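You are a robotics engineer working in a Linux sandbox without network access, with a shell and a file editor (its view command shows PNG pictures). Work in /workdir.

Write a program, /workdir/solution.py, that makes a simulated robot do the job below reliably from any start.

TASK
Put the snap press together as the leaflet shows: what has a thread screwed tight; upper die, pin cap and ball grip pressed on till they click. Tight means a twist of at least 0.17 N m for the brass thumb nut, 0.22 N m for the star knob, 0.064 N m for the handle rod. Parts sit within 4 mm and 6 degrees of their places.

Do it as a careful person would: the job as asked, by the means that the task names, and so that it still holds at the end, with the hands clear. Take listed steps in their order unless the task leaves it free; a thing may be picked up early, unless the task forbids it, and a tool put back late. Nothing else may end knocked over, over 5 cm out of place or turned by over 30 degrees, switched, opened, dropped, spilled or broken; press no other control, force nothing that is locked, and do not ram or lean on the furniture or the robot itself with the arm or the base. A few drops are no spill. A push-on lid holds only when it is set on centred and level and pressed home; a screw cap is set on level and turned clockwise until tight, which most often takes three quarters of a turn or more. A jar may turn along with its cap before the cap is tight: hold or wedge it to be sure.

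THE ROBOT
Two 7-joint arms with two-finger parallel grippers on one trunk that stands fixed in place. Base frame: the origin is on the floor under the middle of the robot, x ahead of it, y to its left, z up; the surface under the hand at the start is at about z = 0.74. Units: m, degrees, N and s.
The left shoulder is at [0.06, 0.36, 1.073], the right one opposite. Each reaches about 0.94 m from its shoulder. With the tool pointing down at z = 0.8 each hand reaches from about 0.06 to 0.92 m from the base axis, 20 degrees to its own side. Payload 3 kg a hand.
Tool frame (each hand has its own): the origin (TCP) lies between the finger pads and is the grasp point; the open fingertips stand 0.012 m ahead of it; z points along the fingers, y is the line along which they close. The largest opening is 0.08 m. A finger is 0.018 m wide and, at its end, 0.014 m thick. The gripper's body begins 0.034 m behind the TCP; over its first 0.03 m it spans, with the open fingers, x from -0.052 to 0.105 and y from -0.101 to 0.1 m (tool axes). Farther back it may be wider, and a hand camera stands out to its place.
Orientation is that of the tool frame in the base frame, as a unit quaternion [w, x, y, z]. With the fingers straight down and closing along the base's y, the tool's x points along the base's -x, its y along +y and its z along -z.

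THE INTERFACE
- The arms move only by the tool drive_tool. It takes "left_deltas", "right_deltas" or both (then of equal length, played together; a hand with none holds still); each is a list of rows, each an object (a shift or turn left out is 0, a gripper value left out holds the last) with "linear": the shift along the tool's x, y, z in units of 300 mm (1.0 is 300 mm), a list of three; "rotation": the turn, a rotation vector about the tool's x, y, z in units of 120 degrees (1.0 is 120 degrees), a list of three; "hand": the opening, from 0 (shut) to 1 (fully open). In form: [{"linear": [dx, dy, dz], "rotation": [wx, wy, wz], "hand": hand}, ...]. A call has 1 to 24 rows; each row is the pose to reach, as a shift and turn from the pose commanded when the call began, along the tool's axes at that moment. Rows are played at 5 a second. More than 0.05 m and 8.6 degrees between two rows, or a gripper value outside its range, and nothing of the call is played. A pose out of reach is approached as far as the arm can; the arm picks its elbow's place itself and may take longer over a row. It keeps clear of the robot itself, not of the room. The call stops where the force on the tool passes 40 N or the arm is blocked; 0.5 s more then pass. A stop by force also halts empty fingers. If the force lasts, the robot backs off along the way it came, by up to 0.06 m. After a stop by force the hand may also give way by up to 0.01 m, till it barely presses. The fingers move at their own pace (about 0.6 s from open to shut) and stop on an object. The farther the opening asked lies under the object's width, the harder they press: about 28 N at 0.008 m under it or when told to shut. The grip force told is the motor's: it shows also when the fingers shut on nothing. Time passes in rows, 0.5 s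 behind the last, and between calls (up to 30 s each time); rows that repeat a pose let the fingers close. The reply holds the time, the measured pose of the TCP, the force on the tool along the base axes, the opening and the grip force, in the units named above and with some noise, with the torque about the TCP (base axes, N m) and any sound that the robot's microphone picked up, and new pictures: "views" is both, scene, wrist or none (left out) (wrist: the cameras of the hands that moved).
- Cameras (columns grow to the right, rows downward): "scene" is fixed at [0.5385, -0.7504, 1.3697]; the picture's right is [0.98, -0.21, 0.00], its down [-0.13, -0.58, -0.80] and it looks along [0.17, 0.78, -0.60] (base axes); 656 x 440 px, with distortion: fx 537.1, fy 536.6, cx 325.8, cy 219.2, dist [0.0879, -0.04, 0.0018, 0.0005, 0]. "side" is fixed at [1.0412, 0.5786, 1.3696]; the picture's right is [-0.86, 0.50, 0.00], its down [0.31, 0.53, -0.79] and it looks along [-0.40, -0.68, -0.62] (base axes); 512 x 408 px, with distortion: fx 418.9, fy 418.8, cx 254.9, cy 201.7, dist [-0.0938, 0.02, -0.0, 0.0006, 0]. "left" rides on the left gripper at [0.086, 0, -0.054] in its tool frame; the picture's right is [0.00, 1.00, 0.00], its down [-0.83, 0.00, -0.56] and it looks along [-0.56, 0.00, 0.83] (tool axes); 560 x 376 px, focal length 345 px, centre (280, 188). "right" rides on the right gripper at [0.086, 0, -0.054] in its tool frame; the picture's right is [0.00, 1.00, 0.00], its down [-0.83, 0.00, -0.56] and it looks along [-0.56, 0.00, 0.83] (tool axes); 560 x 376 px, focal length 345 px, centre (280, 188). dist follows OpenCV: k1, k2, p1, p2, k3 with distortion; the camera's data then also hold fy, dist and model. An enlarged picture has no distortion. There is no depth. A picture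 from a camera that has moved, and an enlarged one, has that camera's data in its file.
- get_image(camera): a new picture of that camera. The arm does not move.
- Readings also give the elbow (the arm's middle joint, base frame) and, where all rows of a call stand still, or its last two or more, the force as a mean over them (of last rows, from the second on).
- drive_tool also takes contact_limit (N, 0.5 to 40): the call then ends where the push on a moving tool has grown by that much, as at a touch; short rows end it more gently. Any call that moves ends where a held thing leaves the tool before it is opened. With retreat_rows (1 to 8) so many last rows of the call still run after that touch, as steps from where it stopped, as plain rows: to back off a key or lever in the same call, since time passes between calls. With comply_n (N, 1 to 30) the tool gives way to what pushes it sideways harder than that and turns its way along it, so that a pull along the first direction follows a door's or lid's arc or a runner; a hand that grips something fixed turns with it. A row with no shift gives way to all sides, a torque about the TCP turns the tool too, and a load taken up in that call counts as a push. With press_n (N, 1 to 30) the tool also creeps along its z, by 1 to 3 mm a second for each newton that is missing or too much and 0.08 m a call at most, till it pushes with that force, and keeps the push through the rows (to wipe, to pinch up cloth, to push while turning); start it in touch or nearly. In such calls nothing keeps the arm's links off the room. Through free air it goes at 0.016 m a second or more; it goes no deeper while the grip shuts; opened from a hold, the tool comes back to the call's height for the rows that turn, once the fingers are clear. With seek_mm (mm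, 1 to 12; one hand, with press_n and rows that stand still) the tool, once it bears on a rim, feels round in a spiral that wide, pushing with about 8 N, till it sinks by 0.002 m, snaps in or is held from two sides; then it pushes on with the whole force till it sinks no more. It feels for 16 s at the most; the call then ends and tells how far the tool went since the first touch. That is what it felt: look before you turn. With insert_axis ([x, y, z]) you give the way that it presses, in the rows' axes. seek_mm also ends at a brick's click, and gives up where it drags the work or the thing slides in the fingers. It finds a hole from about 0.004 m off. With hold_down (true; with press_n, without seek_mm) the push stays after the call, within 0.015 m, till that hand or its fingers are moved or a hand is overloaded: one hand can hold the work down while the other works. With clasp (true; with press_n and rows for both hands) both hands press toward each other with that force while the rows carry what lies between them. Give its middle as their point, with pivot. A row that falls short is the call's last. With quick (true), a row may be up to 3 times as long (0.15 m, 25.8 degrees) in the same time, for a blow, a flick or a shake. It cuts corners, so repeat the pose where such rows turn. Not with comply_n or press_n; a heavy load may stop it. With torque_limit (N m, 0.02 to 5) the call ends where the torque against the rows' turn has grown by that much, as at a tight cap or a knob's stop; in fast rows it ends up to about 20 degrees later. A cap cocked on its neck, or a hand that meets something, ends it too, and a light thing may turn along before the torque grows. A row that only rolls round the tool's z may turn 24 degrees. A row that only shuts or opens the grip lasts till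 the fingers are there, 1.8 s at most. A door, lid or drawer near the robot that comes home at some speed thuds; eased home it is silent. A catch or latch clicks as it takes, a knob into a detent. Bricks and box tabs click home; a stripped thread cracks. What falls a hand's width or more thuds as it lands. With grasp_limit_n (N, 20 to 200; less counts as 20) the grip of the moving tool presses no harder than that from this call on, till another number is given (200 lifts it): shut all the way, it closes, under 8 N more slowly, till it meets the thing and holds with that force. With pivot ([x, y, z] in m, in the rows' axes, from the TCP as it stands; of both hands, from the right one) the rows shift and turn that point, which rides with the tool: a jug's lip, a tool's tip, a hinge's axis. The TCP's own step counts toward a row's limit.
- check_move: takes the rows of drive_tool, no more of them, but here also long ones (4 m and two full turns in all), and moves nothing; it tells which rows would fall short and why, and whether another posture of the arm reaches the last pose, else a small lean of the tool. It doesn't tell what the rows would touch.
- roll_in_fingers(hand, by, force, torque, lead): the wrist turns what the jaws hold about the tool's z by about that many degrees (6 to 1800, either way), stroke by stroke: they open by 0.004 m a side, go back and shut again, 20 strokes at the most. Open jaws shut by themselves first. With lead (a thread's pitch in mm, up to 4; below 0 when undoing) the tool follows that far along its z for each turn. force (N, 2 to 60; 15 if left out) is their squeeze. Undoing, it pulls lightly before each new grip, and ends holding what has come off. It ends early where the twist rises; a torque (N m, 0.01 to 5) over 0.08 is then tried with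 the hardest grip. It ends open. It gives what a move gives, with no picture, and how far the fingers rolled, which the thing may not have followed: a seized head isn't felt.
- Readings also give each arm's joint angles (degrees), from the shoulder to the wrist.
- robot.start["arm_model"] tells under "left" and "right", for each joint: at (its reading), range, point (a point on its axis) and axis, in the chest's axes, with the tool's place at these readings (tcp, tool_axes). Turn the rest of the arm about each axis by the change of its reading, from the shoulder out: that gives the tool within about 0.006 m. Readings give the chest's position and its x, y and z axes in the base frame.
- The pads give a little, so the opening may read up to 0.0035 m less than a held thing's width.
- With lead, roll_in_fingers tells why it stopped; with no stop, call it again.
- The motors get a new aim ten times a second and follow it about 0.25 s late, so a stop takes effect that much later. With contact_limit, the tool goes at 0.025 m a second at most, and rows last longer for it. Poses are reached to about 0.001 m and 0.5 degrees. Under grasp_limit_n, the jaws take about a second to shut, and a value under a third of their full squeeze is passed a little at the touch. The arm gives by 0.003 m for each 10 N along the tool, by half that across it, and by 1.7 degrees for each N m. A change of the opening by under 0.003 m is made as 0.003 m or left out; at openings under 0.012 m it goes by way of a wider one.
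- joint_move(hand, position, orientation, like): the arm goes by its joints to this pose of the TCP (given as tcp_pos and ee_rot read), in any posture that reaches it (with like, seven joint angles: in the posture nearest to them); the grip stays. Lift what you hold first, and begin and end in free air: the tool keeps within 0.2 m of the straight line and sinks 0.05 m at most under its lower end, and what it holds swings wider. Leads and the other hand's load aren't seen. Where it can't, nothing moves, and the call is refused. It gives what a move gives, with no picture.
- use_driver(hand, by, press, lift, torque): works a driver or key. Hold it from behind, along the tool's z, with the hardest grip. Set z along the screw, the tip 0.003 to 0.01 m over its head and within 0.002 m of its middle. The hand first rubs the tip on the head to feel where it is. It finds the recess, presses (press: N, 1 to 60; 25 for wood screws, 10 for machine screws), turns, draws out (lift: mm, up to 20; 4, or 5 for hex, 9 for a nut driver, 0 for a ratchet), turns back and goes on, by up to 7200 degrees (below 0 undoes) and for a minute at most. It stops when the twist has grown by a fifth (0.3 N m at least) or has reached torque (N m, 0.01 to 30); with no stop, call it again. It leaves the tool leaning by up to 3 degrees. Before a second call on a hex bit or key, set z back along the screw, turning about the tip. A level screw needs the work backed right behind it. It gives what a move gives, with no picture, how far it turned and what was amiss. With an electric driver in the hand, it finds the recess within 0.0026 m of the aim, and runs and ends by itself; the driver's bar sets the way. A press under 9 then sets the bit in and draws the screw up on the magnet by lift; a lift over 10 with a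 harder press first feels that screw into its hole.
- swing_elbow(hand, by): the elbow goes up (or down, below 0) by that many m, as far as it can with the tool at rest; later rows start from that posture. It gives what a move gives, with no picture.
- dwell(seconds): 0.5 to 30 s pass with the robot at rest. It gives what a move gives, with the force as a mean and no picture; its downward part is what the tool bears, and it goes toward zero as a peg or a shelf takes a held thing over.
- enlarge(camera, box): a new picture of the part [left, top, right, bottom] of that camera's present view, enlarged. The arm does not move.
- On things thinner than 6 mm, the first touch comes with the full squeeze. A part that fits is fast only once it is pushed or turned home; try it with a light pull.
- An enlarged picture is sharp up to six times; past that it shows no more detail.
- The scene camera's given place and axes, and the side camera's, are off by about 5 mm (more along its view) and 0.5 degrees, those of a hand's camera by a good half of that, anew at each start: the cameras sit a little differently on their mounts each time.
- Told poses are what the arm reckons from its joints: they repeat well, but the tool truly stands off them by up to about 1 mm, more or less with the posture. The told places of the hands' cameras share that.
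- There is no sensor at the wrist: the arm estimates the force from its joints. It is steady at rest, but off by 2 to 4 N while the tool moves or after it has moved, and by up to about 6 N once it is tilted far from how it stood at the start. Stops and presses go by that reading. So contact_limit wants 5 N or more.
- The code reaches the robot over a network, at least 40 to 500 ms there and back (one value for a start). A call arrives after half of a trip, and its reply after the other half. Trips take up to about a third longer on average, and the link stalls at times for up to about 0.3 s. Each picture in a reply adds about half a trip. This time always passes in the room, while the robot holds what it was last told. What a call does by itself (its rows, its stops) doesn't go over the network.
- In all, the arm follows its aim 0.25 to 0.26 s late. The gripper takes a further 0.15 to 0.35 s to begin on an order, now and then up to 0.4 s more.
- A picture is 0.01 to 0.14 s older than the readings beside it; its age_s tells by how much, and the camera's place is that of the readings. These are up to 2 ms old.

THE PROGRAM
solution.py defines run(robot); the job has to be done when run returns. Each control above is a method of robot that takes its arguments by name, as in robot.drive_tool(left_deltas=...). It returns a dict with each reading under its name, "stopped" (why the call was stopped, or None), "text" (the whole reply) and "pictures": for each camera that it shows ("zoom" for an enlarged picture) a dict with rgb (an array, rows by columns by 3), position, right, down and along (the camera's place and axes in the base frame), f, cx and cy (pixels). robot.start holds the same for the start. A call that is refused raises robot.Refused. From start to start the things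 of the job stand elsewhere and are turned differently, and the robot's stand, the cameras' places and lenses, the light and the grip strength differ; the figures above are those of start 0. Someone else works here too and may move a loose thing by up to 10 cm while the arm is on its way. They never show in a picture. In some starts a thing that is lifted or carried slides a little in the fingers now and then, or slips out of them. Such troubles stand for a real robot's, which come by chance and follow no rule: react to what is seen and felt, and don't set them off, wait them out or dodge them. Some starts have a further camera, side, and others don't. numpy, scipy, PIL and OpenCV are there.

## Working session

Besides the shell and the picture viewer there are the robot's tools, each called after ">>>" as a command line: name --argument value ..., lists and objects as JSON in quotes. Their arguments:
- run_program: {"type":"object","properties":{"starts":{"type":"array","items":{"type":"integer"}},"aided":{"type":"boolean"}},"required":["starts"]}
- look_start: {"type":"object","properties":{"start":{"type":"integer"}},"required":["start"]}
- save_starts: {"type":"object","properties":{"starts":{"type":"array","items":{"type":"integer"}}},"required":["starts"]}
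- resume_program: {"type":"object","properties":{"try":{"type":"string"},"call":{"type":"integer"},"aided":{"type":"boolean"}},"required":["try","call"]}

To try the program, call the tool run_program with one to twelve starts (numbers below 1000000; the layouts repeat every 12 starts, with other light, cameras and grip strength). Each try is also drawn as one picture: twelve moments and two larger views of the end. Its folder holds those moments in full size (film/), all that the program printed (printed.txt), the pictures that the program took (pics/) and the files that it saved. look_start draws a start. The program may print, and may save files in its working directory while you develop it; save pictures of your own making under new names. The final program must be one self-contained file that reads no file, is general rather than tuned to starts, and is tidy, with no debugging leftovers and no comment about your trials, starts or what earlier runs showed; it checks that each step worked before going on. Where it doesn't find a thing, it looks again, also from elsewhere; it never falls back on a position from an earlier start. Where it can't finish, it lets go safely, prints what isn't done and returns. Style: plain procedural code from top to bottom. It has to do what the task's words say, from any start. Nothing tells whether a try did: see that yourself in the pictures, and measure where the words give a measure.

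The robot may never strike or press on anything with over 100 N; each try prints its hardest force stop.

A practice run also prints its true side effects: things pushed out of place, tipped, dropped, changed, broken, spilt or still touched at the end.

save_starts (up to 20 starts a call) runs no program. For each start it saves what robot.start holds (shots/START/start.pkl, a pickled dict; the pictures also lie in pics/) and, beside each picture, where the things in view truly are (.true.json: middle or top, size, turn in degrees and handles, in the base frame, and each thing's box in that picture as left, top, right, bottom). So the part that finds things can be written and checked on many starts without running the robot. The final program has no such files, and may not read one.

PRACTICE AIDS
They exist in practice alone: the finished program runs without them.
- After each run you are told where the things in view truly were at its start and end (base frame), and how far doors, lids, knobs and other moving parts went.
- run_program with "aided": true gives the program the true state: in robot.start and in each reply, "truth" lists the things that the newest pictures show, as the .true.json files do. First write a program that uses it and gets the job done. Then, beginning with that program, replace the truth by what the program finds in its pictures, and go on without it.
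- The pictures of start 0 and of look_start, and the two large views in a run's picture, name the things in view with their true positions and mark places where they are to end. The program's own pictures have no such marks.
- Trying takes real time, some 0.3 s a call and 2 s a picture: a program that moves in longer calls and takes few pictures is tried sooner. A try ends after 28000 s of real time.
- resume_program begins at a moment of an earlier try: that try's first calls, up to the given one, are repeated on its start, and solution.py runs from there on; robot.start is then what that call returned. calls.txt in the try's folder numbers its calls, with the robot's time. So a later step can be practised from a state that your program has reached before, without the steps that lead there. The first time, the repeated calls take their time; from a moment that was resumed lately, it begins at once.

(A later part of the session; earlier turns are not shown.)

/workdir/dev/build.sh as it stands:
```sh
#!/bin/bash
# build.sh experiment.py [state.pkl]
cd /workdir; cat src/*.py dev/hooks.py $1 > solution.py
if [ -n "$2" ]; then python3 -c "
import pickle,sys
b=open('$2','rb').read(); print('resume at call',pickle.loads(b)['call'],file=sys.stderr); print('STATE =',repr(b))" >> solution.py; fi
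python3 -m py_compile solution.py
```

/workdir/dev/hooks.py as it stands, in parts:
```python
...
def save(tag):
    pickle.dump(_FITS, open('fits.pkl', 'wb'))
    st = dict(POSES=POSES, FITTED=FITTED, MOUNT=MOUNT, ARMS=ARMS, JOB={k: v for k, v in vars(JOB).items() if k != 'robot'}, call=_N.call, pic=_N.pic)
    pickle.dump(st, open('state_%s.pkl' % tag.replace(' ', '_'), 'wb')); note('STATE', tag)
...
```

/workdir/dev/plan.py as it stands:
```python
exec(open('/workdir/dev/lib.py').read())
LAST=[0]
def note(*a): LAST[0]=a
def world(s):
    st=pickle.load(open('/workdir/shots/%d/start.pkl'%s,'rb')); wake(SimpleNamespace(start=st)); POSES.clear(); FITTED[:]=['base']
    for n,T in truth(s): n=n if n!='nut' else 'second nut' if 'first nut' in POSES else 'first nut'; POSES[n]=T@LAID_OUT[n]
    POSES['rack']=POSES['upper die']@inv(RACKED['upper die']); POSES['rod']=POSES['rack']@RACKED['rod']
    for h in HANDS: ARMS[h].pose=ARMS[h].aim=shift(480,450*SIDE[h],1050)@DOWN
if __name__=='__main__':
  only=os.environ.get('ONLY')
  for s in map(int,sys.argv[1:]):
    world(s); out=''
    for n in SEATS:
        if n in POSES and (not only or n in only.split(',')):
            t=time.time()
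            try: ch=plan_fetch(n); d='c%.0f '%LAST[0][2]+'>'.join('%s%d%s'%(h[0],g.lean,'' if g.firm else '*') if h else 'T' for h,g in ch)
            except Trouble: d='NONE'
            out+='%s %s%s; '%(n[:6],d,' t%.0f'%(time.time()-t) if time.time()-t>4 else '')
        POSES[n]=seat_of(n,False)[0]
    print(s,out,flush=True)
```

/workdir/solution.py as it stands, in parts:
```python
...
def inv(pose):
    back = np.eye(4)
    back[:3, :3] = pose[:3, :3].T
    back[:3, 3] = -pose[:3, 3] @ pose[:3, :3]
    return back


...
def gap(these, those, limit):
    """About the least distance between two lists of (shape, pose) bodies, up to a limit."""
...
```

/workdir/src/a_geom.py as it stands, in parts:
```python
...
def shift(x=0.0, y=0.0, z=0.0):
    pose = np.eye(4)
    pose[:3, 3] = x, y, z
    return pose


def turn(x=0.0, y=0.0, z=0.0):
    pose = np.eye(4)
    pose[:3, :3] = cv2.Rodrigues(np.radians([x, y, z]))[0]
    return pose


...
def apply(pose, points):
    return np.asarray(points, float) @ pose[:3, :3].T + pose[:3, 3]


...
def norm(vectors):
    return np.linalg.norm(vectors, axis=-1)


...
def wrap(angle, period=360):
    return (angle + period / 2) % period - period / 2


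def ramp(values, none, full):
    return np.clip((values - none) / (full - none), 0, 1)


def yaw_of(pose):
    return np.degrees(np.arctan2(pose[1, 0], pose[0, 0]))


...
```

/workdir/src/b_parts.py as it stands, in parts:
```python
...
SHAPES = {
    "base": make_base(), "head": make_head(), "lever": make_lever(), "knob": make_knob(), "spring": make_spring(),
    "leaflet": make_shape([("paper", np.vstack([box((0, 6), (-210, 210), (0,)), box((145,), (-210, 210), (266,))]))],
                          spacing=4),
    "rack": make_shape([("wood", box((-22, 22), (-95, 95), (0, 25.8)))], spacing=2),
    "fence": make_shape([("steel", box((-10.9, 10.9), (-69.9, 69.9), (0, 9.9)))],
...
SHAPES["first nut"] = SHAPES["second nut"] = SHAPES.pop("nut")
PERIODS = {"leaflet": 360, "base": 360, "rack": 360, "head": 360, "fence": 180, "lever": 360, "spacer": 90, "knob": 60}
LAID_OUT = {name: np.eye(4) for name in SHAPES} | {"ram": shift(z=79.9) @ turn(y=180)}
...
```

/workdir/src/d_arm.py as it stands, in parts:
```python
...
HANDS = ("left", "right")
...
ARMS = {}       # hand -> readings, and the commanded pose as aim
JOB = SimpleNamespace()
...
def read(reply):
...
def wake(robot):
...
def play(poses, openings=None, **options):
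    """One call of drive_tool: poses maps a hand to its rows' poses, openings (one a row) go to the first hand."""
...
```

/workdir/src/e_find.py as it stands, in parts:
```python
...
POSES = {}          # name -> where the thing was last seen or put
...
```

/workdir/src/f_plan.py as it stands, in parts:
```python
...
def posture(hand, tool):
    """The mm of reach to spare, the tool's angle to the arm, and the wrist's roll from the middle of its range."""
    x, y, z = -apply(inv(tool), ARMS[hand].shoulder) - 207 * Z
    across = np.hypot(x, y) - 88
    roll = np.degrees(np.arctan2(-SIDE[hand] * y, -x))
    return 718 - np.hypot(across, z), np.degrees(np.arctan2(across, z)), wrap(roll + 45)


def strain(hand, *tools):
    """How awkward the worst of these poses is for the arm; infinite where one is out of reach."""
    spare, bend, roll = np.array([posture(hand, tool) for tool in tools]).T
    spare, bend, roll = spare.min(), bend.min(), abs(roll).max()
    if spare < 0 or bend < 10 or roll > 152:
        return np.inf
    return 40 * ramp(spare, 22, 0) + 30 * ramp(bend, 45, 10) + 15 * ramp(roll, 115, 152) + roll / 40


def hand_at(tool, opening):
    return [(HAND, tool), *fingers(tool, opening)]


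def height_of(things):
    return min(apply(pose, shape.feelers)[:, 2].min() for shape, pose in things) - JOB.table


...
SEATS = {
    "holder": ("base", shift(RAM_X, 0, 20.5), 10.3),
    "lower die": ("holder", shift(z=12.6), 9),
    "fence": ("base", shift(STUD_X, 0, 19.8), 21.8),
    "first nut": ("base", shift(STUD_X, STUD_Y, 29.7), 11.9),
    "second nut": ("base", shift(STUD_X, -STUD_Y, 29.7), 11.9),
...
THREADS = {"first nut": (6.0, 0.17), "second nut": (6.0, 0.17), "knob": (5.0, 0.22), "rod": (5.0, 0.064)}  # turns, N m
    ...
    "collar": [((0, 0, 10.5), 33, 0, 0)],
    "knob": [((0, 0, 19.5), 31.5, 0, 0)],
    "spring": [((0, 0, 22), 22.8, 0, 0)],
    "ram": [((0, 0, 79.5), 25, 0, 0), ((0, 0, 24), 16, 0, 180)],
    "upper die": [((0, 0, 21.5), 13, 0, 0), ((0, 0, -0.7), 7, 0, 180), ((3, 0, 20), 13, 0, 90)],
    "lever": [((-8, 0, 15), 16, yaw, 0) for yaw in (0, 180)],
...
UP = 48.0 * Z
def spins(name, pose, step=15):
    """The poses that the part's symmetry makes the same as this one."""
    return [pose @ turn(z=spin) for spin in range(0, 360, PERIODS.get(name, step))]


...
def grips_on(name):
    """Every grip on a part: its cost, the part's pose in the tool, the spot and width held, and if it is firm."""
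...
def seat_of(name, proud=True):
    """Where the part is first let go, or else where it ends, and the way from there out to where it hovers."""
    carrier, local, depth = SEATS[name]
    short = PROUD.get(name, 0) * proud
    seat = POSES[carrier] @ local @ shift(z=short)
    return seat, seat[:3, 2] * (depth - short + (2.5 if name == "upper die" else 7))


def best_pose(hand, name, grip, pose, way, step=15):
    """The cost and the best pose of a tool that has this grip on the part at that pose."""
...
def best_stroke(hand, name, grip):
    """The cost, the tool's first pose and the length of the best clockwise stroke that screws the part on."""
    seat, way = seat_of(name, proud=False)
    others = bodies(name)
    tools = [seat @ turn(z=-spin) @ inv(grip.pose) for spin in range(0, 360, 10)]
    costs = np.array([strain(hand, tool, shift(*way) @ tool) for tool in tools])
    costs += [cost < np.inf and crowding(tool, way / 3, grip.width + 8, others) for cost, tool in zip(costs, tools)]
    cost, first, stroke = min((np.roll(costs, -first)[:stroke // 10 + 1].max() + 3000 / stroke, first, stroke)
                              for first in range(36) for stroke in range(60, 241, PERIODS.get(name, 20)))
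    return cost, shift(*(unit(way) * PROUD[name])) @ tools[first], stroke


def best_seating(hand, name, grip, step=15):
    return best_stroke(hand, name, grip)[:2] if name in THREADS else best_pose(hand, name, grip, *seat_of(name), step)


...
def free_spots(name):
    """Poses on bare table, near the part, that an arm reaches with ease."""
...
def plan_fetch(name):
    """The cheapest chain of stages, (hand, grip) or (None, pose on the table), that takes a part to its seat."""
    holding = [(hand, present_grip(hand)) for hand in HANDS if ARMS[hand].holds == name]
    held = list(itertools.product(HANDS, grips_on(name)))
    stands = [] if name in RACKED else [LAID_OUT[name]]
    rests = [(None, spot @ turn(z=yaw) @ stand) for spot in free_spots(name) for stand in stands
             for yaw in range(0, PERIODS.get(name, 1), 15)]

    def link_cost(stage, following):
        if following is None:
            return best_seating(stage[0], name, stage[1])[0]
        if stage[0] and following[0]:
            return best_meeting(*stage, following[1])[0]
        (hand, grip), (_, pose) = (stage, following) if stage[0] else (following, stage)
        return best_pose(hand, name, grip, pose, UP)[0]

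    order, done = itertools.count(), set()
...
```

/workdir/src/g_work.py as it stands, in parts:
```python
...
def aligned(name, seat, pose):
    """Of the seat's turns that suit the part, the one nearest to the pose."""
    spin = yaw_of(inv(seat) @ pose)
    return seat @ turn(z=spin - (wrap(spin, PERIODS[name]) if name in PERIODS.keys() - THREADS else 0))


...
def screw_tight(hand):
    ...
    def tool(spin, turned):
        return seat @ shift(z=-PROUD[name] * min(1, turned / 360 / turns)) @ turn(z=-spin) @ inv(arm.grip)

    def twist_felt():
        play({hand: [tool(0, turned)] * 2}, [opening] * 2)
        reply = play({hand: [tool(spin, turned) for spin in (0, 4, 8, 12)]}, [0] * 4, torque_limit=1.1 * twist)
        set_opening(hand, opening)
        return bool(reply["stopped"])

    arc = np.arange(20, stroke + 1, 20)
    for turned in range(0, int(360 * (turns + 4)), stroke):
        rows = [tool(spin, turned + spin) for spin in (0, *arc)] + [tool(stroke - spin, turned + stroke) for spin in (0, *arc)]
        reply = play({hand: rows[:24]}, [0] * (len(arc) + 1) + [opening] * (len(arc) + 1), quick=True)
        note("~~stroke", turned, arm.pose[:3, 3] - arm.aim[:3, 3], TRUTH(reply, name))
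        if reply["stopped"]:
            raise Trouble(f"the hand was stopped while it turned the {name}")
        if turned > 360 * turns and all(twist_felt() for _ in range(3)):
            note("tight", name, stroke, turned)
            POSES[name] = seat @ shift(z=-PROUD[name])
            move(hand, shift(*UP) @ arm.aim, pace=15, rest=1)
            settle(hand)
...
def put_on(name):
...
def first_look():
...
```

```bash
cd /workdir && cat > /tmp/t.py <<'E'
__name__='x'
exec(open('/workdir/dev/plan.py').read())
def upto(s,name):
    world(s)
    for n in SEATS:
        if n==name: return
        POSES[n]=seat_of(n,False)[0]
for s in range(12):
    world(s); print(s,'base',POSES['base'][:2,3],round(yaw_of(POSES['base'])),{n[:6]:round(min(norm(POSES[n][:2,3]-a.shoulder[:2]) for a in ARMS.values())) for n in SEATS if n in POSES and min(norm(POSES[n][:2,3]-a.shoulder[:2]) for a in ARMS.values())>780})
for s,name in (0,'first nut'),(7,'first nut'),(0,'knob'),(9,'knob'),(0,'upper die'):
    upto(s,name); print(s,name,POSES[name][:3,3])
    for h in HANDS:
        o=''
        for g in grips_on(name):
            a=best_pose(h,name,g,POSES[name],UP)[0]; b=best_stroke(h,name,g)[::2] if name in THREADS else best_seating(h,name,g)[:1]
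            if a<1e9 or b[0]<1e9: o+=' %s%d%s/%d: %.0f %s;'%(h[0],g.lean,'' if g.firm else '*',g.width,a,np.round(b))
        print(o)
E
python3 /tmp/t.py
```

```text
0 base [747. -28.] 6 {'lower ': 782, 'spacer': 876, 'collar': 846}
1 base [726.  -9.] 15 {'lower ': 799, 'spacer': 844, 'collar': 862, 'upper ': 792, 'pin': 786, 'rod': 783}
2 base [742.  14.] 15 {'lower ': 816, 'collar': 874, 'knob': 789, 'ram': 818, 'upper ': 793}
3 base [742.  99.] -1 {'holder': 874, 'lower ': 784, 'first ': 792, 'spacer': 876, 'collar': 870, 'upper ': 782, 'pin': 783, 'rod': 786}
4 base [730. -12.] 12 {'lower ': 789, 'spacer': 852, 'collar': 840, 'knob': 823}
5 base [747.  -4.] -1 {'lower ': 800, 'spacer': 851, 'collar': 809, 'knob': 851, 'spring': 799, 'upper ': 795, 'pin': 793, 'rod': 794}
6 base [780.  93.] 15 {'holder': 853, 'spacer': 849, 'collar': 800}
7 base [758.   6.] -2 {'spacer': 865, 'collar': 798, 'knob': 884, 'spring': 789}
8 base [778. -18.] -3 {'lower ': 814, 'spacer': 876, 'collar': 856, 'spring': 796, 'upper ': 789}
9 base [806. 129.] 1 {'holder': 781, 'lower ': 841, 'spacer': 802, 'collar': 881, 'spring': 784, 'upper ': 827, 'pin': 814, 'rod': 804}
10 base [761. -24.] 3 {'lower ': 789, 'spacer': 875, 'collar': 820, 'knob': 819}
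11 base [748.   6.] 16 {'lower ': 783, 'spacer': 891, 'collar': 823, 'spring': 795}
0 first nut [591. -42. 740.]
 l0/24: 1 [ 36. 100.]; l7/24: 1 [inf 60.]; l-7/24: 0 [ 29. 120.]; l14/24: 1 [inf 60.]; l-14/24: 0 [ 28. 120.]; l21/24: 0 [inf 60.]; l-21/24: 0 [ 28. 120.]; l30/24: 0 [63. 60.]; l30*/24: 0 [54. 80.]; l-30/24: 0 [ 27. 140.]; l40/24: 0 [78. 60.]; l40*/24: 0 [71. 60.];
 r0/24: 0 [51. 80.]; r7/24: 0 [inf 60.]; r-7/24: 0 [47. 80.]; r14/24: 1 [inf 60.]; r-14/24: 0 [49. 80.]; r21/24: 1 [inf 60.]; r-21/24: 0 [46. 80.]; r30/24: 0 [ 45. 100.]; r30*/24: 0 [ 46. 100.]; r-30/24: 0 [48. 80.]; r40/24: 0 [59. 80.]; r40*/24: 0 [58. 80.];
7 first nut [ 653. -132.  740.]
 l0/24: 0 [inf 60.]; l7/24: 1 [inf 60.]; l-7/24: 0 [inf 60.]; l14/24: 1 [inf 60.]; l-14/24: 0 [inf 60.]; l21/24: 1 [inf 60.]; l-21/24: 0 [inf 60.]; l30/24: 1 [inf 60.]; l30*/24: 1 [inf 60.]; l-30/24: 0 [inf 60.]; l40/24: 1 [inf 60.]; l40*/24: 1 [inf 60.];
 r0/24: 0 [inf 60.]; r7/24: 0 [inf 60.]; r-7/24: 0 [inf 60.]; r14/24: 0 [inf 60.]; r-14/24: 0 [inf 60.]; r21/24: 0 [inf 60.]; r-21/24: 0 [inf 60.]; r30/24: 0 [inf 60.]; r30*/24: 0 [inf 60.]; r-30/24: 0 [inf 60.]; r40/24: 1 [inf 60.]; r40*/24: 1 [inf 60.];
0 knob [706. 237. 740.]
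 l0/31: 0 [inf 60.]; l7/31: 0 [inf 60.]; l-7/31: 0 [inf 60.]; l14/31: 0 [inf 60.]; l-14/31: 14 [inf 60.]; l21/31: 0 [inf 60.]; l-21/31: 15 [inf 60.]; l30/31: 0 [inf 60.]; l30*/31: 0 [inf 60.]; l-30/31: 17 [inf 60.]; l40/31: 1 [inf 60.]; l40*/31: 1 [inf 60.]; l50/31: 1 [inf 60.]; l50*/31: 1 [inf 60.];
 r7/31: inf [75. 60.]; r-7/31: inf [68. 60.]; r40*/31: 45 [inf 60.]; r50/31: 41 [inf 60.]; r50*/31: 26 [inf 60.];
9 knob [694. 443. 740.]
 l0/31: 0 [inf 60.]; l7/31: 0 [inf 60.]; l-7/31: 0 [inf 60.]; l14/31: 0 [inf 60.]; l-14/31: 0 [inf 60.]; l21/31: 1 [inf 60.]; l-21/31: 0 [inf 60.]; l30/31: 1 [inf 60.]; l30*/31: 1 [inf 60.]; l-30/31: 1 [inf 60.]; l40/31: 3 [inf 60.]; l40*/31: 3 [inf 60.]; l50/31: 3 [inf 60.]; l50*/31: 3 [inf 60.];

0 upper die [ 823. -276.  756.]

 r0/13: 8 [inf]; r7/13: 9 [inf]; r-7/13: 8 [inf]; r14/13: 9 [inf]; r-14/13: 8 [inf]; r21/13: 9 [inf]; r-21/13: 8 [inf]; r30/13: 9 [inf]; r30*/13: 9 [inf]; r-30/13: 10 [inf]; r40/13: 9 [inf]; r40*/13: 9 [inf]; r50/13: 9 [inf]; r50*/13: 9 [inf]; r58/13: 11 [inf]; r58*/13: 9 [inf];
```

```bash
cd /workdir && python3 - <<'E'
p='/workdir/src/f_plan.py'; s=open(p).read()
s=s.replace('"knob": [((0, 0, 19.5), 31.5, 0, 0)]','"knob": [((0, 0, 21.5), 32.5, 0, 0)]')
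s=s.replace('for stroke in range(60, 241, PERIODS.get(name, 20)))','for stroke in range(30, 221, 10))')
open(p,'w').write(s)
p='/workdir/src/g_work.py'; s=open(p).read()
s=s.replace('arc = np.arange(20, stroke + 1, 20)','arc = np.linspace(0, stroke, 2 + stroke // 21)')
s=s.replace('''        rows = [tool(spin, turned + spin) for spin in (0, *arc)] + [tool(stroke - spin, turned + stroke) for spin in (0, *arc)]
        reply = play({hand: rows[:24]}, [0] * (len(arc) + 1) + [opening] * (len(arc) + 1), quick=True)''','''        rows = [tool(spin, turned + spin) for spin in arc] + [tool(spin, turned + stroke) for spin in arc[::-1]]
        reply = play({hand: rows}, [0] * len(arc) + [opening] * len(arc), quick=True)''')
open(p,'w').write(s)
E
cat >> dev/plan.py <<'E'
def upto(s,name):
    world(s)
    for n in SEATS:
        if n==name: return
        POSES[n]=seat_of(n,False)[0]
def why(h,tool,op,name):
    H=hand_at(tool,op)
    return np.round(posture(h,tool)),'floor %.1f %.1f'%(height_of(H[:1]),height_of(H[1:])),{n+k:round(g,1) for n in POSES if n!=name for k,m in (('/H',H[:1]),('/F',H[1:])) for g in [gap(m,[(SHAPES[n],POSES[n])],9)] if g<9}
E
cat > /tmp/t.py <<'E'
__name__='x'
exec(open('/workdir/dev/plan.py').read())
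for s,name in (9,'collar'),(7,'knob'):
    upto(s,name); print(name,[p[:2,3] for p in free_spots(name)])
    for g in grips_on(name):
        if g.lean>=40:
            T=max((p@inv(g.pose) for p in spins(name,POSES[name])),key=lambda T:posture('left',T)[0])
            print(g.lean,g.firm,why('left',T,g.width+9,name))
name='upper die'; upto(0,name); seat,way=seat_of(name)
for g in grips_on(name):
    if g.spot[0] and abs(g.lean)<22:
        for sp in range(0,360,30):
            T=seat@turn(z=sp)@inv(g.pose)
            if T[1,2]>0.6 and T[0,2]>-0.2: print(g.lean,T[:3,2],T[:3,0],why('right',T,18,name),why('right',shift(*way)@T,18,name)[2])
E
python3 /tmp/t.py
```

```text
collar [array([820., 420.]), array([620., 120.]), array([760., 320.]), array([720., -60.])]
40 True (array([   6.,   32., -131.]), 'floor 13.7 1.9', {'base/H': 0.0, 'spacer/H': 0.0, 'head/H': 0.0})
40 False (array([  11.,   32., -131.]), 'floor 13.7 1.9', {'base/H': 0.0, 'spacer/H': 0.0, 'head/H': 0.0})
50 True (array([   8.,   23., -167.]), 'floor 1.7 1.9', {'base/H': 0.0, 'base/F': np.float64(2.3), 'spacer/H': np.float64(2.2), 'spring/H': np.float64(4.4)})
50 False (array([  13.,   23., -167.]), 'floor 1.7 1.9', {'base/H': 0.0, 'base/F': np.float64(0.3), 'spacer/H': np.float64(3.7), 'spring/H': np.float64(2.4)})
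58 True (array([  8.,  19., -78.]), 'floor -7.8 1.9', {'base/H': 0.0, 'spacer/H': 0.0, 'head/H': 0.0, 'spring/H': np.float64(3.5), 'first nut/H': np.float64(3.1)})
58 False (array([ 12.,  19., -78.]), 'floor -7.8 1.9', {'base/H': 0.0, 'base/F': np.float64(6.8), 'fence/H': np.float64(7.9), 'spacer/H': 0.0, 'head/H': 0.0, 'spring/H': np.float64(0.9), 'first nut/H': np.float64(0.6)})
knob [array([800., 360.]), array([780., 240.]), array([720., 440.]), array([600., 380.])]
40 True (array([   4.,   37., -163.]), 'floor 24.7 12.9', {})
40 False (array([   9.,   37., -164.]), 'floor 24.7 12.9', {})
50 True (array([   9.,   26., -173.]), 'floor 12.7 12.9', {})
50 False (array([  14.,   26., -174.]), 'floor 12.7 12.9', {})
58 True (array([  9.,  18., 173.]), 'floor 3.2 12.9', {})
58 False (array([ 13.,  18., 172.]), 'floor 3.2 12.9', {})
0 [-0.1   0.99  0.  ] [ 0.  0. -1.] (array([ 85.,  86., -66.]), 'floor -36.5 66.9', {'base/H': 0.0, 'ram/F': np.float64(1.9)}) {'base/H': 0.0, 'lower die/F': np.float64(2.3), 'second nut/H': 0.0, 'cap/H': np.float64(6.5)}
0 [0.41 0.91 0.  ] [ 0.  0. -1.] (array([163.,  51., -74.]), 'floor -36.5 66.9', {'base/H': 0.0, 'ram/F': np.float64(2.3)}) {'base/H': 0.0, 'lower die/F': np.float64(2.3), 'second nut/H': np.float64(0.9)}
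7 [-0.1   0.99 -0.12] [ 0.01 -0.12 -0.99] (array([ 93.,  83., -63.]), 'floor -26.9 68.4', {'base/H': 0.0, 'head/F': np.float64(7.5), 'ram/F': np.float64(2.1)}) {'base/H': np.float64(0.2), 'lower die/F': np.float64(2.0), 'second nut/H': np.float64(4.9)}
7 [ 0.4   0.91 -0.12] [-0.05 -0.11 -0.99] (array([169.,  47., -67.]), 'floor -26.9 68.4', {'base/H': 0.0, 'ram/F': np.float64(2.3)}) {'base/H': 0.0, 'lower die/F': np.float64(2.0), 'second nut/H': np.float64(5.7)}
-7 [-0.1   0.99  0.12] [-0.01  0.12 -0.99] (array([ 75.,  89., -68.]), 'floor -44.3 62.4', {'base/H': 0.0, 'ram/F': np.float64(1.9), 'second nut/H': np.float64(1.7), 'cap/H': 0.0}) {'base/H': 0.0, 'lower die/F': np.float64(2.3), 'fence/H': np.float64(1.5), 'second nut/H': 0.0, 'second nut/F': np.float64(5.5), 'cap/H': 0.0}
-7 [0.4  0.91 0.12] [ 0.05  0.11 -0.99] (array([156.,  56., -80.]), 'floor -44.3 62.4', {'base/H': 0.0, 'ram/F': np.float64(1.9), 'second nut/H': np.float64(8.0)}) {'base/H': 0.0, 'lower die/F': np.float64(2.5), 'fence/H': np.float64(7.5), 'second nut/H': 0.0, 'second nut/F': np.float64(6.6)}
14 [-0.1   0.96 -0.24] [ 0.03 -0.24 -0.97] (array([100.,  81., -60.]), 'floor -15.9 67.9', {'base/H': 0.0, 'head/F': np.float64(5.3), 'ram/F': np.float64(2.3)}) {'base/H': 0.0, 'lower die/F': np.float64(1.6)}
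14 [ 0.39  0.89 -0.24] [-0.1  -0.22 -0.97] (array([173.,  44., -59.]), 'floor -15.9 67.9', {'base/H': 0.0, 'head/F': np.float64(7.9), 'ram/F': np.float64(2.3)}) {'base/H': 0.0, 'lower die/F': np.float64(1.5)}
-14 [-0.1   0.96  0.24] [-0.03  0.24 -0.97] (array([ 65.,  92., -70.]), 'floor -50.3 58.2', {'base/H': 0.0, 'fence/H': np.float64(3.3), 'ram/F': np.float64(1.7), 'second nut/H': 0.0, 'cap/H': 0.0}) {'base/H': 0.0, 'lower die/F': np.float64(2.3), 'fence/H': 0.0, 'second nut/H': 0.0, 'second nut/F': np.float64(2.5), 'cap/H': 0.0}
-14 [0.39 0.89 0.24] [ 0.1   0.22 -0.97] (array([146.,  62., -85.]), 'floor -50.3 58.2', {'base/H': 0.0, 'ram/F': np.float64(1.4), 'second nut/H': np.float64(2.5)}) {'base/H': 0.0, 'lower die/F': np.float64(2.4), 'fence/H': np.float64(0.9), 'second nut/H': 0.0, 'second nut/F': np.float64(3.8)}
21 [-0.1   0.93 -0.36] [ 0.04 -0.36 -0.93] (array([105.,  79., -57.]), 'floor -3.4 67.5', {'base/H': np.float64(1.4), 'head/H': np.float64(8.0), 'head/F': np.float64(3.2), 'ram/F': np.float64(2.2)}) {'base/H': np.float64(3.6), 'lower die/F': np.float64(1.6), 'head/H': np.float64(8.5)}
21 [ 0.38  0.85 -0.36] [-0.15 -0.33 -0.93] (array([175.,  43., -50.]), 'floor -3.4 67.5', {'base/H': 0.0, 'head/F': np.float64(7.1), 'ram/F': np.float64(2.1)}) {'base/H': np.float64(1.0), 'lower die/F': np.float64(1.3), 'head/H': np.float64(8.7)}
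-21 [-0.1   0.93  0.36] [-0.04  0.36 -0.93] (array([ 54.,  96., -71.]), 'floor -64.9 54.2', {'base/H': 0.0, 'fence/H': 0.0, 'ram/F': np.float64(1.3), 'second nut/H': 0.0, 'second nut/F': np.float64(8.5), 'cap/H': 0.0}) {'base/H': 0.0, 'lower die/F': np.float64(2.3), 'fence/H': 0.0, 'second nut/H': 0.0, 'second nut/F': np.float64(3.4), 'cap/H': 0.0}
-21 [0.38 0.85 0.36] [ 0.15  0.33 -0.93] (array([134.,  68., -89.]), 'floor -64.9 54.2', {'base/H': 0.0, 'fence/H': np.float64(4.9), 'ram/F': np.float64(1.4), 'second nut/H': 0.0, 'second nut/F': np.float64(8.9)}) {'base/H': 0.0, 'lower die/F': np.float64(2.2), 'fence/H': 0.0, 'second nut/H': 0.0, 'second nut/F': np.float64(2.6)}
```

```bash
cd /workdir && python3 - <<'E'
p='/workdir/src/f_plan.py'; s=open(p).read()
s=s.replace('((3, 0, 20), 13, 0, 90)','((-3, 0, 20), 13, 0, -90)').replace('PERIODS.get(name, step)','KEYED.get(name, step)').replace('PERIODS.get(name, 1), 15)]\n\n    def link','KEYED.get(name, 1), 15)]\n\n    def link')
open(p,'w').write(s)
p='/workdir/src/b_parts.py'; s=open(p).read()
s=s.replace('''PERIODS = {"leaflet": 360, "base": 360, "rack": 360, "head": 360, "fence": 180, "lever": 360, "spacer": 90, "knob": 60}''','''KEYED = {"head": 360, "fence": 180, "lever": 360, "spacer": 90}       # the least turn after which a part fits again
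PERIODS = KEYED | {"leaflet": 360, "base": 360, "rack": 360, "knob": 60}    # and after which a thing looks the same''')
open(p,'w').write(s)
p='/workdir/src/g_work.py'; s=open(p).read()
s=s.replace('wrap(spin, PERIODS[name]) if name in PERIODS.keys() - THREADS','wrap(spin, KEYED[name]) if name in KEYED')
open(p,'w').write(s)
E
cat > /tmp/t.py <<'E'
__name__='x'
exec(open('/workdir/dev/plan.py').read())
LEANS=(30,35,40,45)
name='collar'; upto(9,name); print({n:POSES[n][:2,3] for n in ('spring','ram','knob','lever')})
for g in grips_on(name):
    if not g.firm:
        for p in spins(name,POSES[name],4):
            T=p@inv(g.pose)
            if posture('left',T)[0]>-4 and T[1,2]<-0.1: print(g.lean,round(np.degrees(np.arctan2(T[1,2],T[0,2]))),str(why('left',T,g.width+9,name)).replace('np.float64',''))
E
python3 /tmp/t.py
```

```text
{'spring': array([842., 302.]), 'ram': array([661., 323.]), 'knob': array([694., 443.]), 'lever': array([634., 249.])}
30 -25 (array([  -3.,   48., -159.]), 'floor 25.5 1.9', {'base/H': 0.0, 'base/F': (5.4), 'spacer/H': (3.2), 'head/H': (3.7)})
30 -21 (array([  -2.,   47., -153.]), 'floor 25.5 1.9', {'base/H': 0.0, 'base/F': (6.8), 'spacer/H': (1.9), 'head/H': (0.3)})
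30 -17 (array([  -1.,   46., -148.]), 'floor 25.5 1.9', {'base/H': 0.0, 'base/F': (7.9), 'spacer/H': (0.2), 'head/H': 0.0})
30 -13 (array([  -1.,   45., -142.]), 'floor 25.5 1.9', {'base/H': 0.0, 'base/F': (8.4), 'spacer/H': 0.0, 'head/H': 0.0})
35 -37 (array([  -3.,   47., -178.]), 'floor 19.6 1.9', {'base/H': (8.2), 'base/F': (3.1)})
35 -33 (array([  -0.,   45., -173.]), 'floor 19.6 1.9', {'base/H': (3.4), 'base/F': (3.1), 'spacer/H': (7.8)})
35 -29 (array([   2.,   43., -168.]), 'floor 19.6 1.9', {'base/H': 0.0, 'base/F': (3.1), 'spacer/H': (5.0)})
35 -25 (array([   3.,   42., -162.]), 'floor 19.6 1.9', {'base/H': 0.0, 'base/F': (3.9), 'spacer/H': (3.1), 'head/H': (7.4)})
35 -21 (array([   5.,   40., -155.]), 'floor 19.6 1.9', {'base/H': 0.0, 'base/F': (5.2), 'spacer/H': (2.0), 'head/H': (2.8)})
35 -17 (array([   5.,   40., -149.]), 'floor 19.6 1.9', {'base/H': 0.0, 'base/F': (6.2), 'spacer/H': (0.2), 'head/H': 0.0})
35 -13 (array([   6.,   39., -143.]), 'floor 19.6 1.9', {'base/H': 0.0, 'base/F': (7.6), 'spacer/H': 0.0, 'head/H': 0.0})
40 -41 (array([ -1.,  45., 172.]), 'floor 13.7 1.9', {'base/H': (6.8), 'base/F': (4.0)})
40 -37 (array([  2.,  42., 177.]), 'floor 13.7 1.9', {'base/H': (7.1), 'base/F': (2.3)})
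40 -33 (array([   5.,   40., -177.]), 'floor 13.7 1.9', {'base/H': (5.3), 'base/F': (2.1)})
40 -29 (array([   7.,   38., -171.]), 'floor 13.7 1.9', {'base/H': (0.6), 'base/F': (2.4), 'spacer/H': (6.8)})
40 -25 (array([   8.,   36., -165.]), 'floor 13.7 1.9', {'base/H': 0.0, 'base/F': (2.9), 'spacer/H': (4.0)})
40 -21 (array([   9.,   34., -158.]), 'floor 13.7 1.9', {'base/H': 0.0, 'base/F': (3.6), 'spacer/H': (1.8), 'head/H': (5.5)})
40 -17 (array([  10.,   33., -151.]), 'floor 13.7 1.9', {'base/H': 0.0, 'base/F': (4.8), 'spacer/H': (0.2), 'head/H': (1.1)})
40 -13 (array([  10.,   33., -144.]), 'floor 13.7 1.9', {'base/H': 0.0, 'base/F': (5.8), 'spacer/H': 0.0, 'head/H': 0.0})
40 -9 (array([  11.,   32., -136.]), 'floor 13.7 1.9', {'base/H': 0.0, 'base/F': (8.1), 'spacer/H': 0.0, 'head/H': 0.0})
45 -45 (array([ -0.,  44., 162.]), 'floor 7.7 1.9', {'base/H': (4.2), 'base/F': (5.1), 'spring/H': (8.7)})
45 -41 (array([  3.,  41., 167.]), 'floor 7.7 1.9', {'base/H': (3.8), 'base/F': (2.7)})
45 -37 (array([  6.,  38., 172.]), 'floor 7.7 1.9', {'base/H': (4.5), 'base/F': (1.4)})
45 -33 (array([  8.,  35., 177.]), 'floor 7.7 1.9', {'base/H': (4.0), 'base/F': (0.6)})
45 -29 (array([  10.,   33., -176.]), 'floor 7.7 1.9', {'base/H': (2.2), 'base/F': (0.6), 'spacer/H': (8.1), 'spring/H': (8.5)})
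45 -25 (array([  11.,   30., -170.]), 'floor 7.7 1.9', {'base/H': 0.0, 'base/F': (1.2), 'spacer/H': (5.3), 'spring/H': (7.0)})
45 -21 (array([  12.,   28., -162.]), 'floor 7.7 1.9', {'base/H': 0.0, 'base/F': (2.2), 'spacer/H': (2.4), 'head/H': (8.2), 'spring/H': (6.5)})
45 -17 (array([  12.,   27., -154.]), 'floor 7.7 1.9', {'base/H': 0.0, 'base/F': (3.3), 'spacer/H': (0.2), 'head/H': (3.8), 'spring/H': (8.9)})
45 -13 (array([  13.,   26., -145.]), 'floor 7.7 1.9', {'base/H': 0.0, 'base/F': (4.1), 'spacer/H': 0.0, 'head/H': 0.0})
45 -9 (array([  13.,   26., -136.]), 'floor 7.7 1.9', {'base/H': 0.0, 'base/F': (6.1), 'spacer/H': 0.0, 'head/H': 0.0})
```

```bash
cd /workdir; export OMP_NUM_THREADS=1; (timeout 550 python3 dev/plan.py 0 9 & timeout 550 python3 dev/plan.py 7 6; wait)
cat > /tmp/e.py <<'E'
def work(robot):
    wake(robot); first_look(); save('look')
    for n in list(SEATS)[:11]:
        put_on(n); save(n)
E
dev/build.sh /tmp/e.py
```

```text
0 holder c9 r0; lower  c22 r-7; fence c15 l-14; first  c35 l-7; second c34 r-7; spacer c100 l50; head c3 r0; collar c106 l30>T>r-7; knob c111 l-14; spring c9 l-7; ram c98 l0>r0; upper  c246 r0>l-21>r0 t18; lever c6 l0; pin c56 r40; cap c20 r0; rod c25 r0; 
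7 holder c10 r0; lower  c17 r0; fence c15 r-14; first  c79 l0; second c34 r-7; spacer c161 l-30>T>l50 t4; head c9 l-7; collar c40 l-14; knob c210 l40>T>l-14; spring c9 l-7; ram c98 l0>r0; upper  c237 r0>l-21>r0 t18; lever c5 l0; pin c73 r58; cap c20 r0; rod c25 r0; 
9 holder c34 r-30; lower  c40 r-30; fence c16 l-14; first  c34 l-7; second c71 l-30; spacer c151 l-14*>T>l50 t10; head c9 l-7; collar NONE; knob c89 l-14; spring c8 l-7; ram c121 l0>r30; upper  c255 r21>l-21>r0 t15; lever c6 l0; pin c120 r-14>l7 t7; cap c27 r-7; rod c85 r-30; 
6 holder c34 r-30; lower  c27 r-14; fence c44 l7; first  c66 l0; second c57 r-21; spacer c147 l30>T>l50 t6; head c3 l0; collar c40 l-14; knob c77 l-14; spring c9 l-7; ram c110 l0>r-14; upper  c250 r0>l-21>r0 t21; lever c5 l0; pin c64 r-21; cap c32 r-14; rod c57 r-21; 
```

```bash
cd /workdir && python3 - <<'E'
p='/workdir/src/f_plan.py'; s=open(p).read()
s=s.replace('''    return 40 * ramp(spare, 22, 0) + 30 * ramp(bend, 45, 10) + 15 * ramp(roll, 115, 152) + roll / 40
''','''    wrist = min(apply(tool, -207 * Z)[2] for tool in tools) - JOB.table
    return (40 * ramp(spare, 22, 0) + 30 * ramp(bend, 45, 10) + 15 * ramp(roll, 115, 152) + roll / 40
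            + 60 * ramp(wrist, 105, 50))
''')
open(p,'w').write(s)
E
dev/build.sh /tmp/e.py
```

```text
(no output)
```

>>> run_program --starts '[96,97,102,103]' --aided true

```text
start 96: the program ran to its end; ended at 426 s after 179 calls; force stops 0; side effects: none; picture: runs/021_start96/film.png
truly, at the start (base frame, m): press base middle [0.747, -0.028, 0.818], turned -84.0 degrees; die holder middle [0.715, -0.159, 0.75], turned -109.0 degrees; cupped lower die middle [0.831, -0.232, 0.767], turned -100.0 degrees; cloth fence middle [0.576, -0.148, 0.745], turned -93.0 degrees; square spacer middle [0.904, 0.124, 0.757], turned -77.0 degrees; press head middle [0.612, 0.147, 0.787], turned -77.0 degrees; clamp collar middle [0.887, 0.184, 0.744], turned -87.0 degrees; return spring middle [0.801, 0.182, 0.752], turned -82.0 degrees; press ram middle [0.69, 0.293, 0.78], turned -87.0 degrees; lever block middle [0.6, 0.264, 0.758], turned -86.0 degrees; pivot pin middle [0.815, -0.321, 0.772], turned -100.0 degrees; brass thumb nut middle [0.591, -0.042, 0.747], turned -92.0 degrees; brass thumb nut middle [0.63, -0.157, 0.747], turned -89.0 degrees; star knob middle [0.706, 0.237, 0.75], turned -72.0 degrees; brass upper die middle [0.823, -0.276, 0.769], turned -100.0 degrees; pin cap middle [0.708, -0.291, 0.747], turned -110.0 degrees
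truly, at the end (base frame, m): press base middle [0.746, -0.028, 0.818], turned -85.0 degrees; die holder middle [0.701, -0.033, 0.771], turned -107.0 degrees; cupped lower die middle [0.701, -0.033, 0.783], turned -90.0 degrees; cloth fence middle [0.733, -0.03, 0.765], turned -85.0 degrees; square spacer middle [0.904, 0.124, 0.757], turned -77.0 degrees; press head middle [0.611, 0.147, 0.787], turned -77.0 degrees; clamp collar middle [0.887, 0.184, 0.744], turned -87.0 degrees; return spring middle [0.801, 0.182, 0.752], turned -82.0 degrees; press ram middle [0.69, 0.293, 0.78], turned -87.0 degrees; lever block middle [0.6, 0.264, 0.758], turned -86.0 degrees; pivot pin middle [0.815, -0.321, 0.772], turned -100.0 degrees; brass thumb nut middle [0.738, -0.081, 0.777], turned -96.0 degrees; brass thumb nut middle [0.728, 0.023, 0.777], turned -4.0 degrees; star knob middle [0.706, 0.237, 0.75], turned -72.0 degrees; brass upper die middle [0.823, -0.276, 0.769], turned -100.0 degrees; pin cap middle [0.708, -0.291, 0.747], turned -110.0 degrees
^^^^^^^^^^
  File "solution.py", line 1055, in grasp
    close_in(hand, tool, way, (30, 0))
    ~~~~~~~~^^^^^^^^^^^^^^^^^^^^^^^^^^
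  File "solution.py", line 1044, in close_in
    raise Trouble(f"the {hand} hand was stopped on its way in")
<run_path>.Trouble: the left hand was stopped on its way in

start 97: the program ran to its end; ended at 901 s after 423 calls; force stops 0; side effects: none; picture: runs/021_start97/film.png
truly, at the start (base frame, m): press base middle [0.726, -0.009, 0.818], turned -75.0 degrees; die holder middle [0.74, -0.143, 0.75], turned -101.0 degrees; cupped lower die middle [0.844, -0.205, 0.767], turned -91.0 degrees; cloth fence middle [0.598, -0.25, 0.745], turned -102.0 degrees; square spacer middle [0.858, 0.087, 0.757], turned -91.0 degrees; press head middle [0.64, 0.134, 0.787], turned -88.0 degrees; clamp collar middle [0.915, 0.252, 0.744], turned -119.0 degrees; return spring middle [0.793, 0.192, 0.752], turned -62.0 degrees; press ram middle [0.743, 0.285, 0.78], turned -94.0 degrees; lever block middle [0.628, 0.216, 0.758], turned -66.0 degrees; pivot pin middle [0.843, -0.295, 0.772], turned -91.0 degrees; brass thumb nut middle [0.591, -0.042, 0.747], turned -54.0 degrees; brass thumb nut middle [0.582, -0.12, 0.747], turned -84.0 degrees; star knob middle [0.82, 0.3, 0.75], turned -63.0 degrees; brass upper die middle [0.844, -0.25, 0.769], turned -91.0 degrees; pin cap middle [0.68, -0.152, 0.747], turned -69.0 degrees
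truly, at the end (base frame, m): press base middle [0.725, -0.008, 0.818], turned -75.0 degrees; die holder middle [0.682, -0.019, 0.771], turned -92.0 degrees; cupped lower die middle [0.682, -0.019, 0.783], turned -51.0 degrees; cloth fence middle [0.713, -0.011, 0.765], turned -76.0 degrees; square spacer middle [0.774, 0.005, 0.822], turned -165.0 degrees; press head middle [0.728, -0.007, 0.887], turned -76.0 degrees; clamp collar middle [0.774, 0.005, 0.879], turned 135.0 degrees; return spring middle [0.682, -0.019, 0.887], turned -33.0 degrees; press ram middle [0.682, -0.018, 0.869], turned 74.0 degrees; lever block middle [0.628, 0.216, 0.758], turned -66.0 degrees; pivot pin middle [0.843, -0.295, 0.772], turned -91.0 degrees; brass thumb nut middle [0.7, 0.039, 0.777], turned 37.0 degrees; brass thumb nut middle [0.726, -0.061, 0.777], turned -55.0 degrees; star knob middle [0.774, 0.005, 0.893], turned -102.0 degrees; brass upper die middle [0.844, -0.25, 0.769], turned -91.0 degrees; pin cap middle [0.68, -0.152, 0.747], turned -69.0 degrees

start 102: the program ran to its end; ended at 72 s after 31 calls; force stops 0; side effects: none; picture: runs/021_start102/film.png
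truly, at the start (base frame, m): press base middle [0.78, 0.093, 0.818], turned -75.0 degrees; die holder middle [0.861, -0.068, 0.75], turned -83.0 degrees; cupped lower die middle [0.792, -0.1, 0.767], turned -88.0 degrees; cloth fence middle [0.581, -0.128, 0.745], turned -109.0 degrees; square spacer middle [0.905, 0.275, 0.757], turned -93.0 degrees; press head middle [0.725, 0.259, 0.787], turned -97.0 degrees; clamp collar middle [0.86, 0.346, 0.744], turned -63.0 degrees; return spring middle [0.749, 0.352, 0.752], turned -69.0 degrees; press ram middle [0.696, 0.382, 0.78], turned -88.0 degrees; lever block middle [0.623, 0.338, 0.758], turned -107.0 degrees; pivot pin middle [0.795, -0.19, 0.772], turned -88.0 degrees; brass thumb nut middle [0.591, -0.008, 0.747], turned -87.0 degrees; brass thumb nut middle [0.735, -0.073, 0.747], turned -106.0 degrees; star knob middle [0.832, 0.288, 0.75], turned -77.0 degrees; brass upper die middle [0.794, -0.145, 0.769], turned -88.0 degrees; pin cap middle [0.653, -0.165, 0.747], turned -67.0 degrees
truly, at the end (base frame, m): press base middle [0.78, 0.093, 0.818], turned -75.0 degrees; die holder middle [0.737, 0.082, 0.771], turned -47.0 degrees; cupped lower die middle [0.792, -0.1, 0.767], turned -88.0 degrees; cloth fence middle [0.581, -0.128, 0.745], turned -109.0 degrees; square spacer middle [0.905, 0.275, 0.757], turned -93.0 degrees; press head middle [0.725, 0.259, 0.787], turned -97.0 degrees; clamp collar middle [0.86, 0.346, 0.744], turned -63.0 degrees; return spring middle [0.749, 0.352, 0.752], turned -69.0 degrees; press ram middle [0.696, 0.382, 0.78], turned -88.0 degrees; lever block middle [0.623, 0.338, 0.758], turned -107.0 degrees; pivot pin middle [0.796, -0.19, 0.772], turned -88.0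 degrees; brass thumb nut middle [0.591, -0.008, 0.747], turned -87.0 degrees; brass thumb nut middle [0.735, -0.073, 0.747], turned -106.0 degrees; star knob middle [0.832, 0.288, 0.75], turned -77.0 degrees; brass upper die middle [0.794, -0.145, 0.769], turned -88.0 degrees; pin cap middle [0.653, -0.165, 0.747], turned -67.0 degrees
on.py", line 1282, in put_on
    hand = fetch(name)
  File "solution.py", line 1242, in fetch
    take(hand, name, target)
    ~~~~^^^^^^^^^^^^^^^^^^^^
  File "solution.py", line 1076, in take
    raise Trouble(f"the {name} is not where it was")
<run_path>.Trouble: the lower die is not where it was

start 103: the program ran to its end; ended at 66 s after 28 calls; force stops 0; side effects: none; picture: runs/021_start103/film.png
truly, at the start (base frame, m): press base middle [0.758, 0.006, 0.818], turned -92.0 degrees; die holder middle [0.732, -0.144, 0.75], turned -97.0 degrees; cupped lower die middle [0.793, -0.179, 0.767], turned -79.0 degrees; cloth fence middle [0.592, -0.175, 0.745], turned -107.0 degrees; square spacer middle [0.895, 0.133, 0.757], turned -107.0 degrees; press head middle [0.685, 0.157, 0.787], turned -103.0 degrees; clamp collar middle [0.844, 0.213, 0.744], turned -98.0 degrees; return spring middle [0.821, 0.153, 0.752], turned -107.0 degrees; press ram middle [0.692, 0.305, 0.78], turned -106.0 degrees; lever block middle [0.606, 0.25, 0.758], turned -112.0 degrees; pivot pin middle [0.81, -0.267, 0.772], turned -79.0 degrees; brass thumb nut middle [0.653, -0.132, 0.747], turned -94.0 degrees; brass thumb nut middle [0.678, -0.218, 0.747], turned -67.0 degrees; star knob middle [0.939, 0.268, 0.75], turned -52.0 degrees; brass upper die middle [0.801, -0.223, 0.769], turned -79.0 degrees; pin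 cap middle [0.613, -0.276, 0.747], turned -111.0 degrees
truly, at the end (base frame, m): press base middle [0.758, 0.006, 0.818], turned -92.0 degrees; die holder middle [0.713, 0.008, 0.771], turned -104.0 degrees; cupped lower die middle [0.793, -0.179, 0.767], turned -79.0 degrees; cloth fence middle [0.592, -0.175, 0.745], turned -107.0 degrees; square spacer middle [0.895, 0.133, 0.757], turned -107.0 degrees; press head middle [0.685, 0.157, 0.787], turned -103.0 degrees; clamp collar middle [0.844, 0.213, 0.744], turned -98.0 degrees; return spring middle [0.821, 0.153, 0.752], turned -107.0 degrees; press ram middle [0.692, 0.305, 0.78], turned -106.0 degrees; lever block middle [0.606, 0.25, 0.758], turned -112.0 degrees; pivot pin middle [0.81, -0.267, 0.772], turned -79.0 degrees; brass thumb nut middle [0.653, -0.132, 0.747], turned -94.0 degrees; brass thumb nut middle [0.678, -0.218, 0.747], turned -67.0 degrees; star knob middle [0.939, 0.268, 0.75], turned -52.0 degrees; brass upper die middle [0.801, -0.223, 0.769], turned -79.0 degrees; pin cap middle [0.613, -0.276, 0.747], turned -111.0 degrees
etch(name)
  File "solution.py", line 1236, in fetch
    for hand, target in plan_fetch(name):
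                        ~~~~~~~~~~^^^^^^
  File "solution.py", line 1028, in plan_fetch
    raise Trouble(f"there is no way to carry the {name}")
<run_path>.Trouble: there is no way to carry the lower die
```

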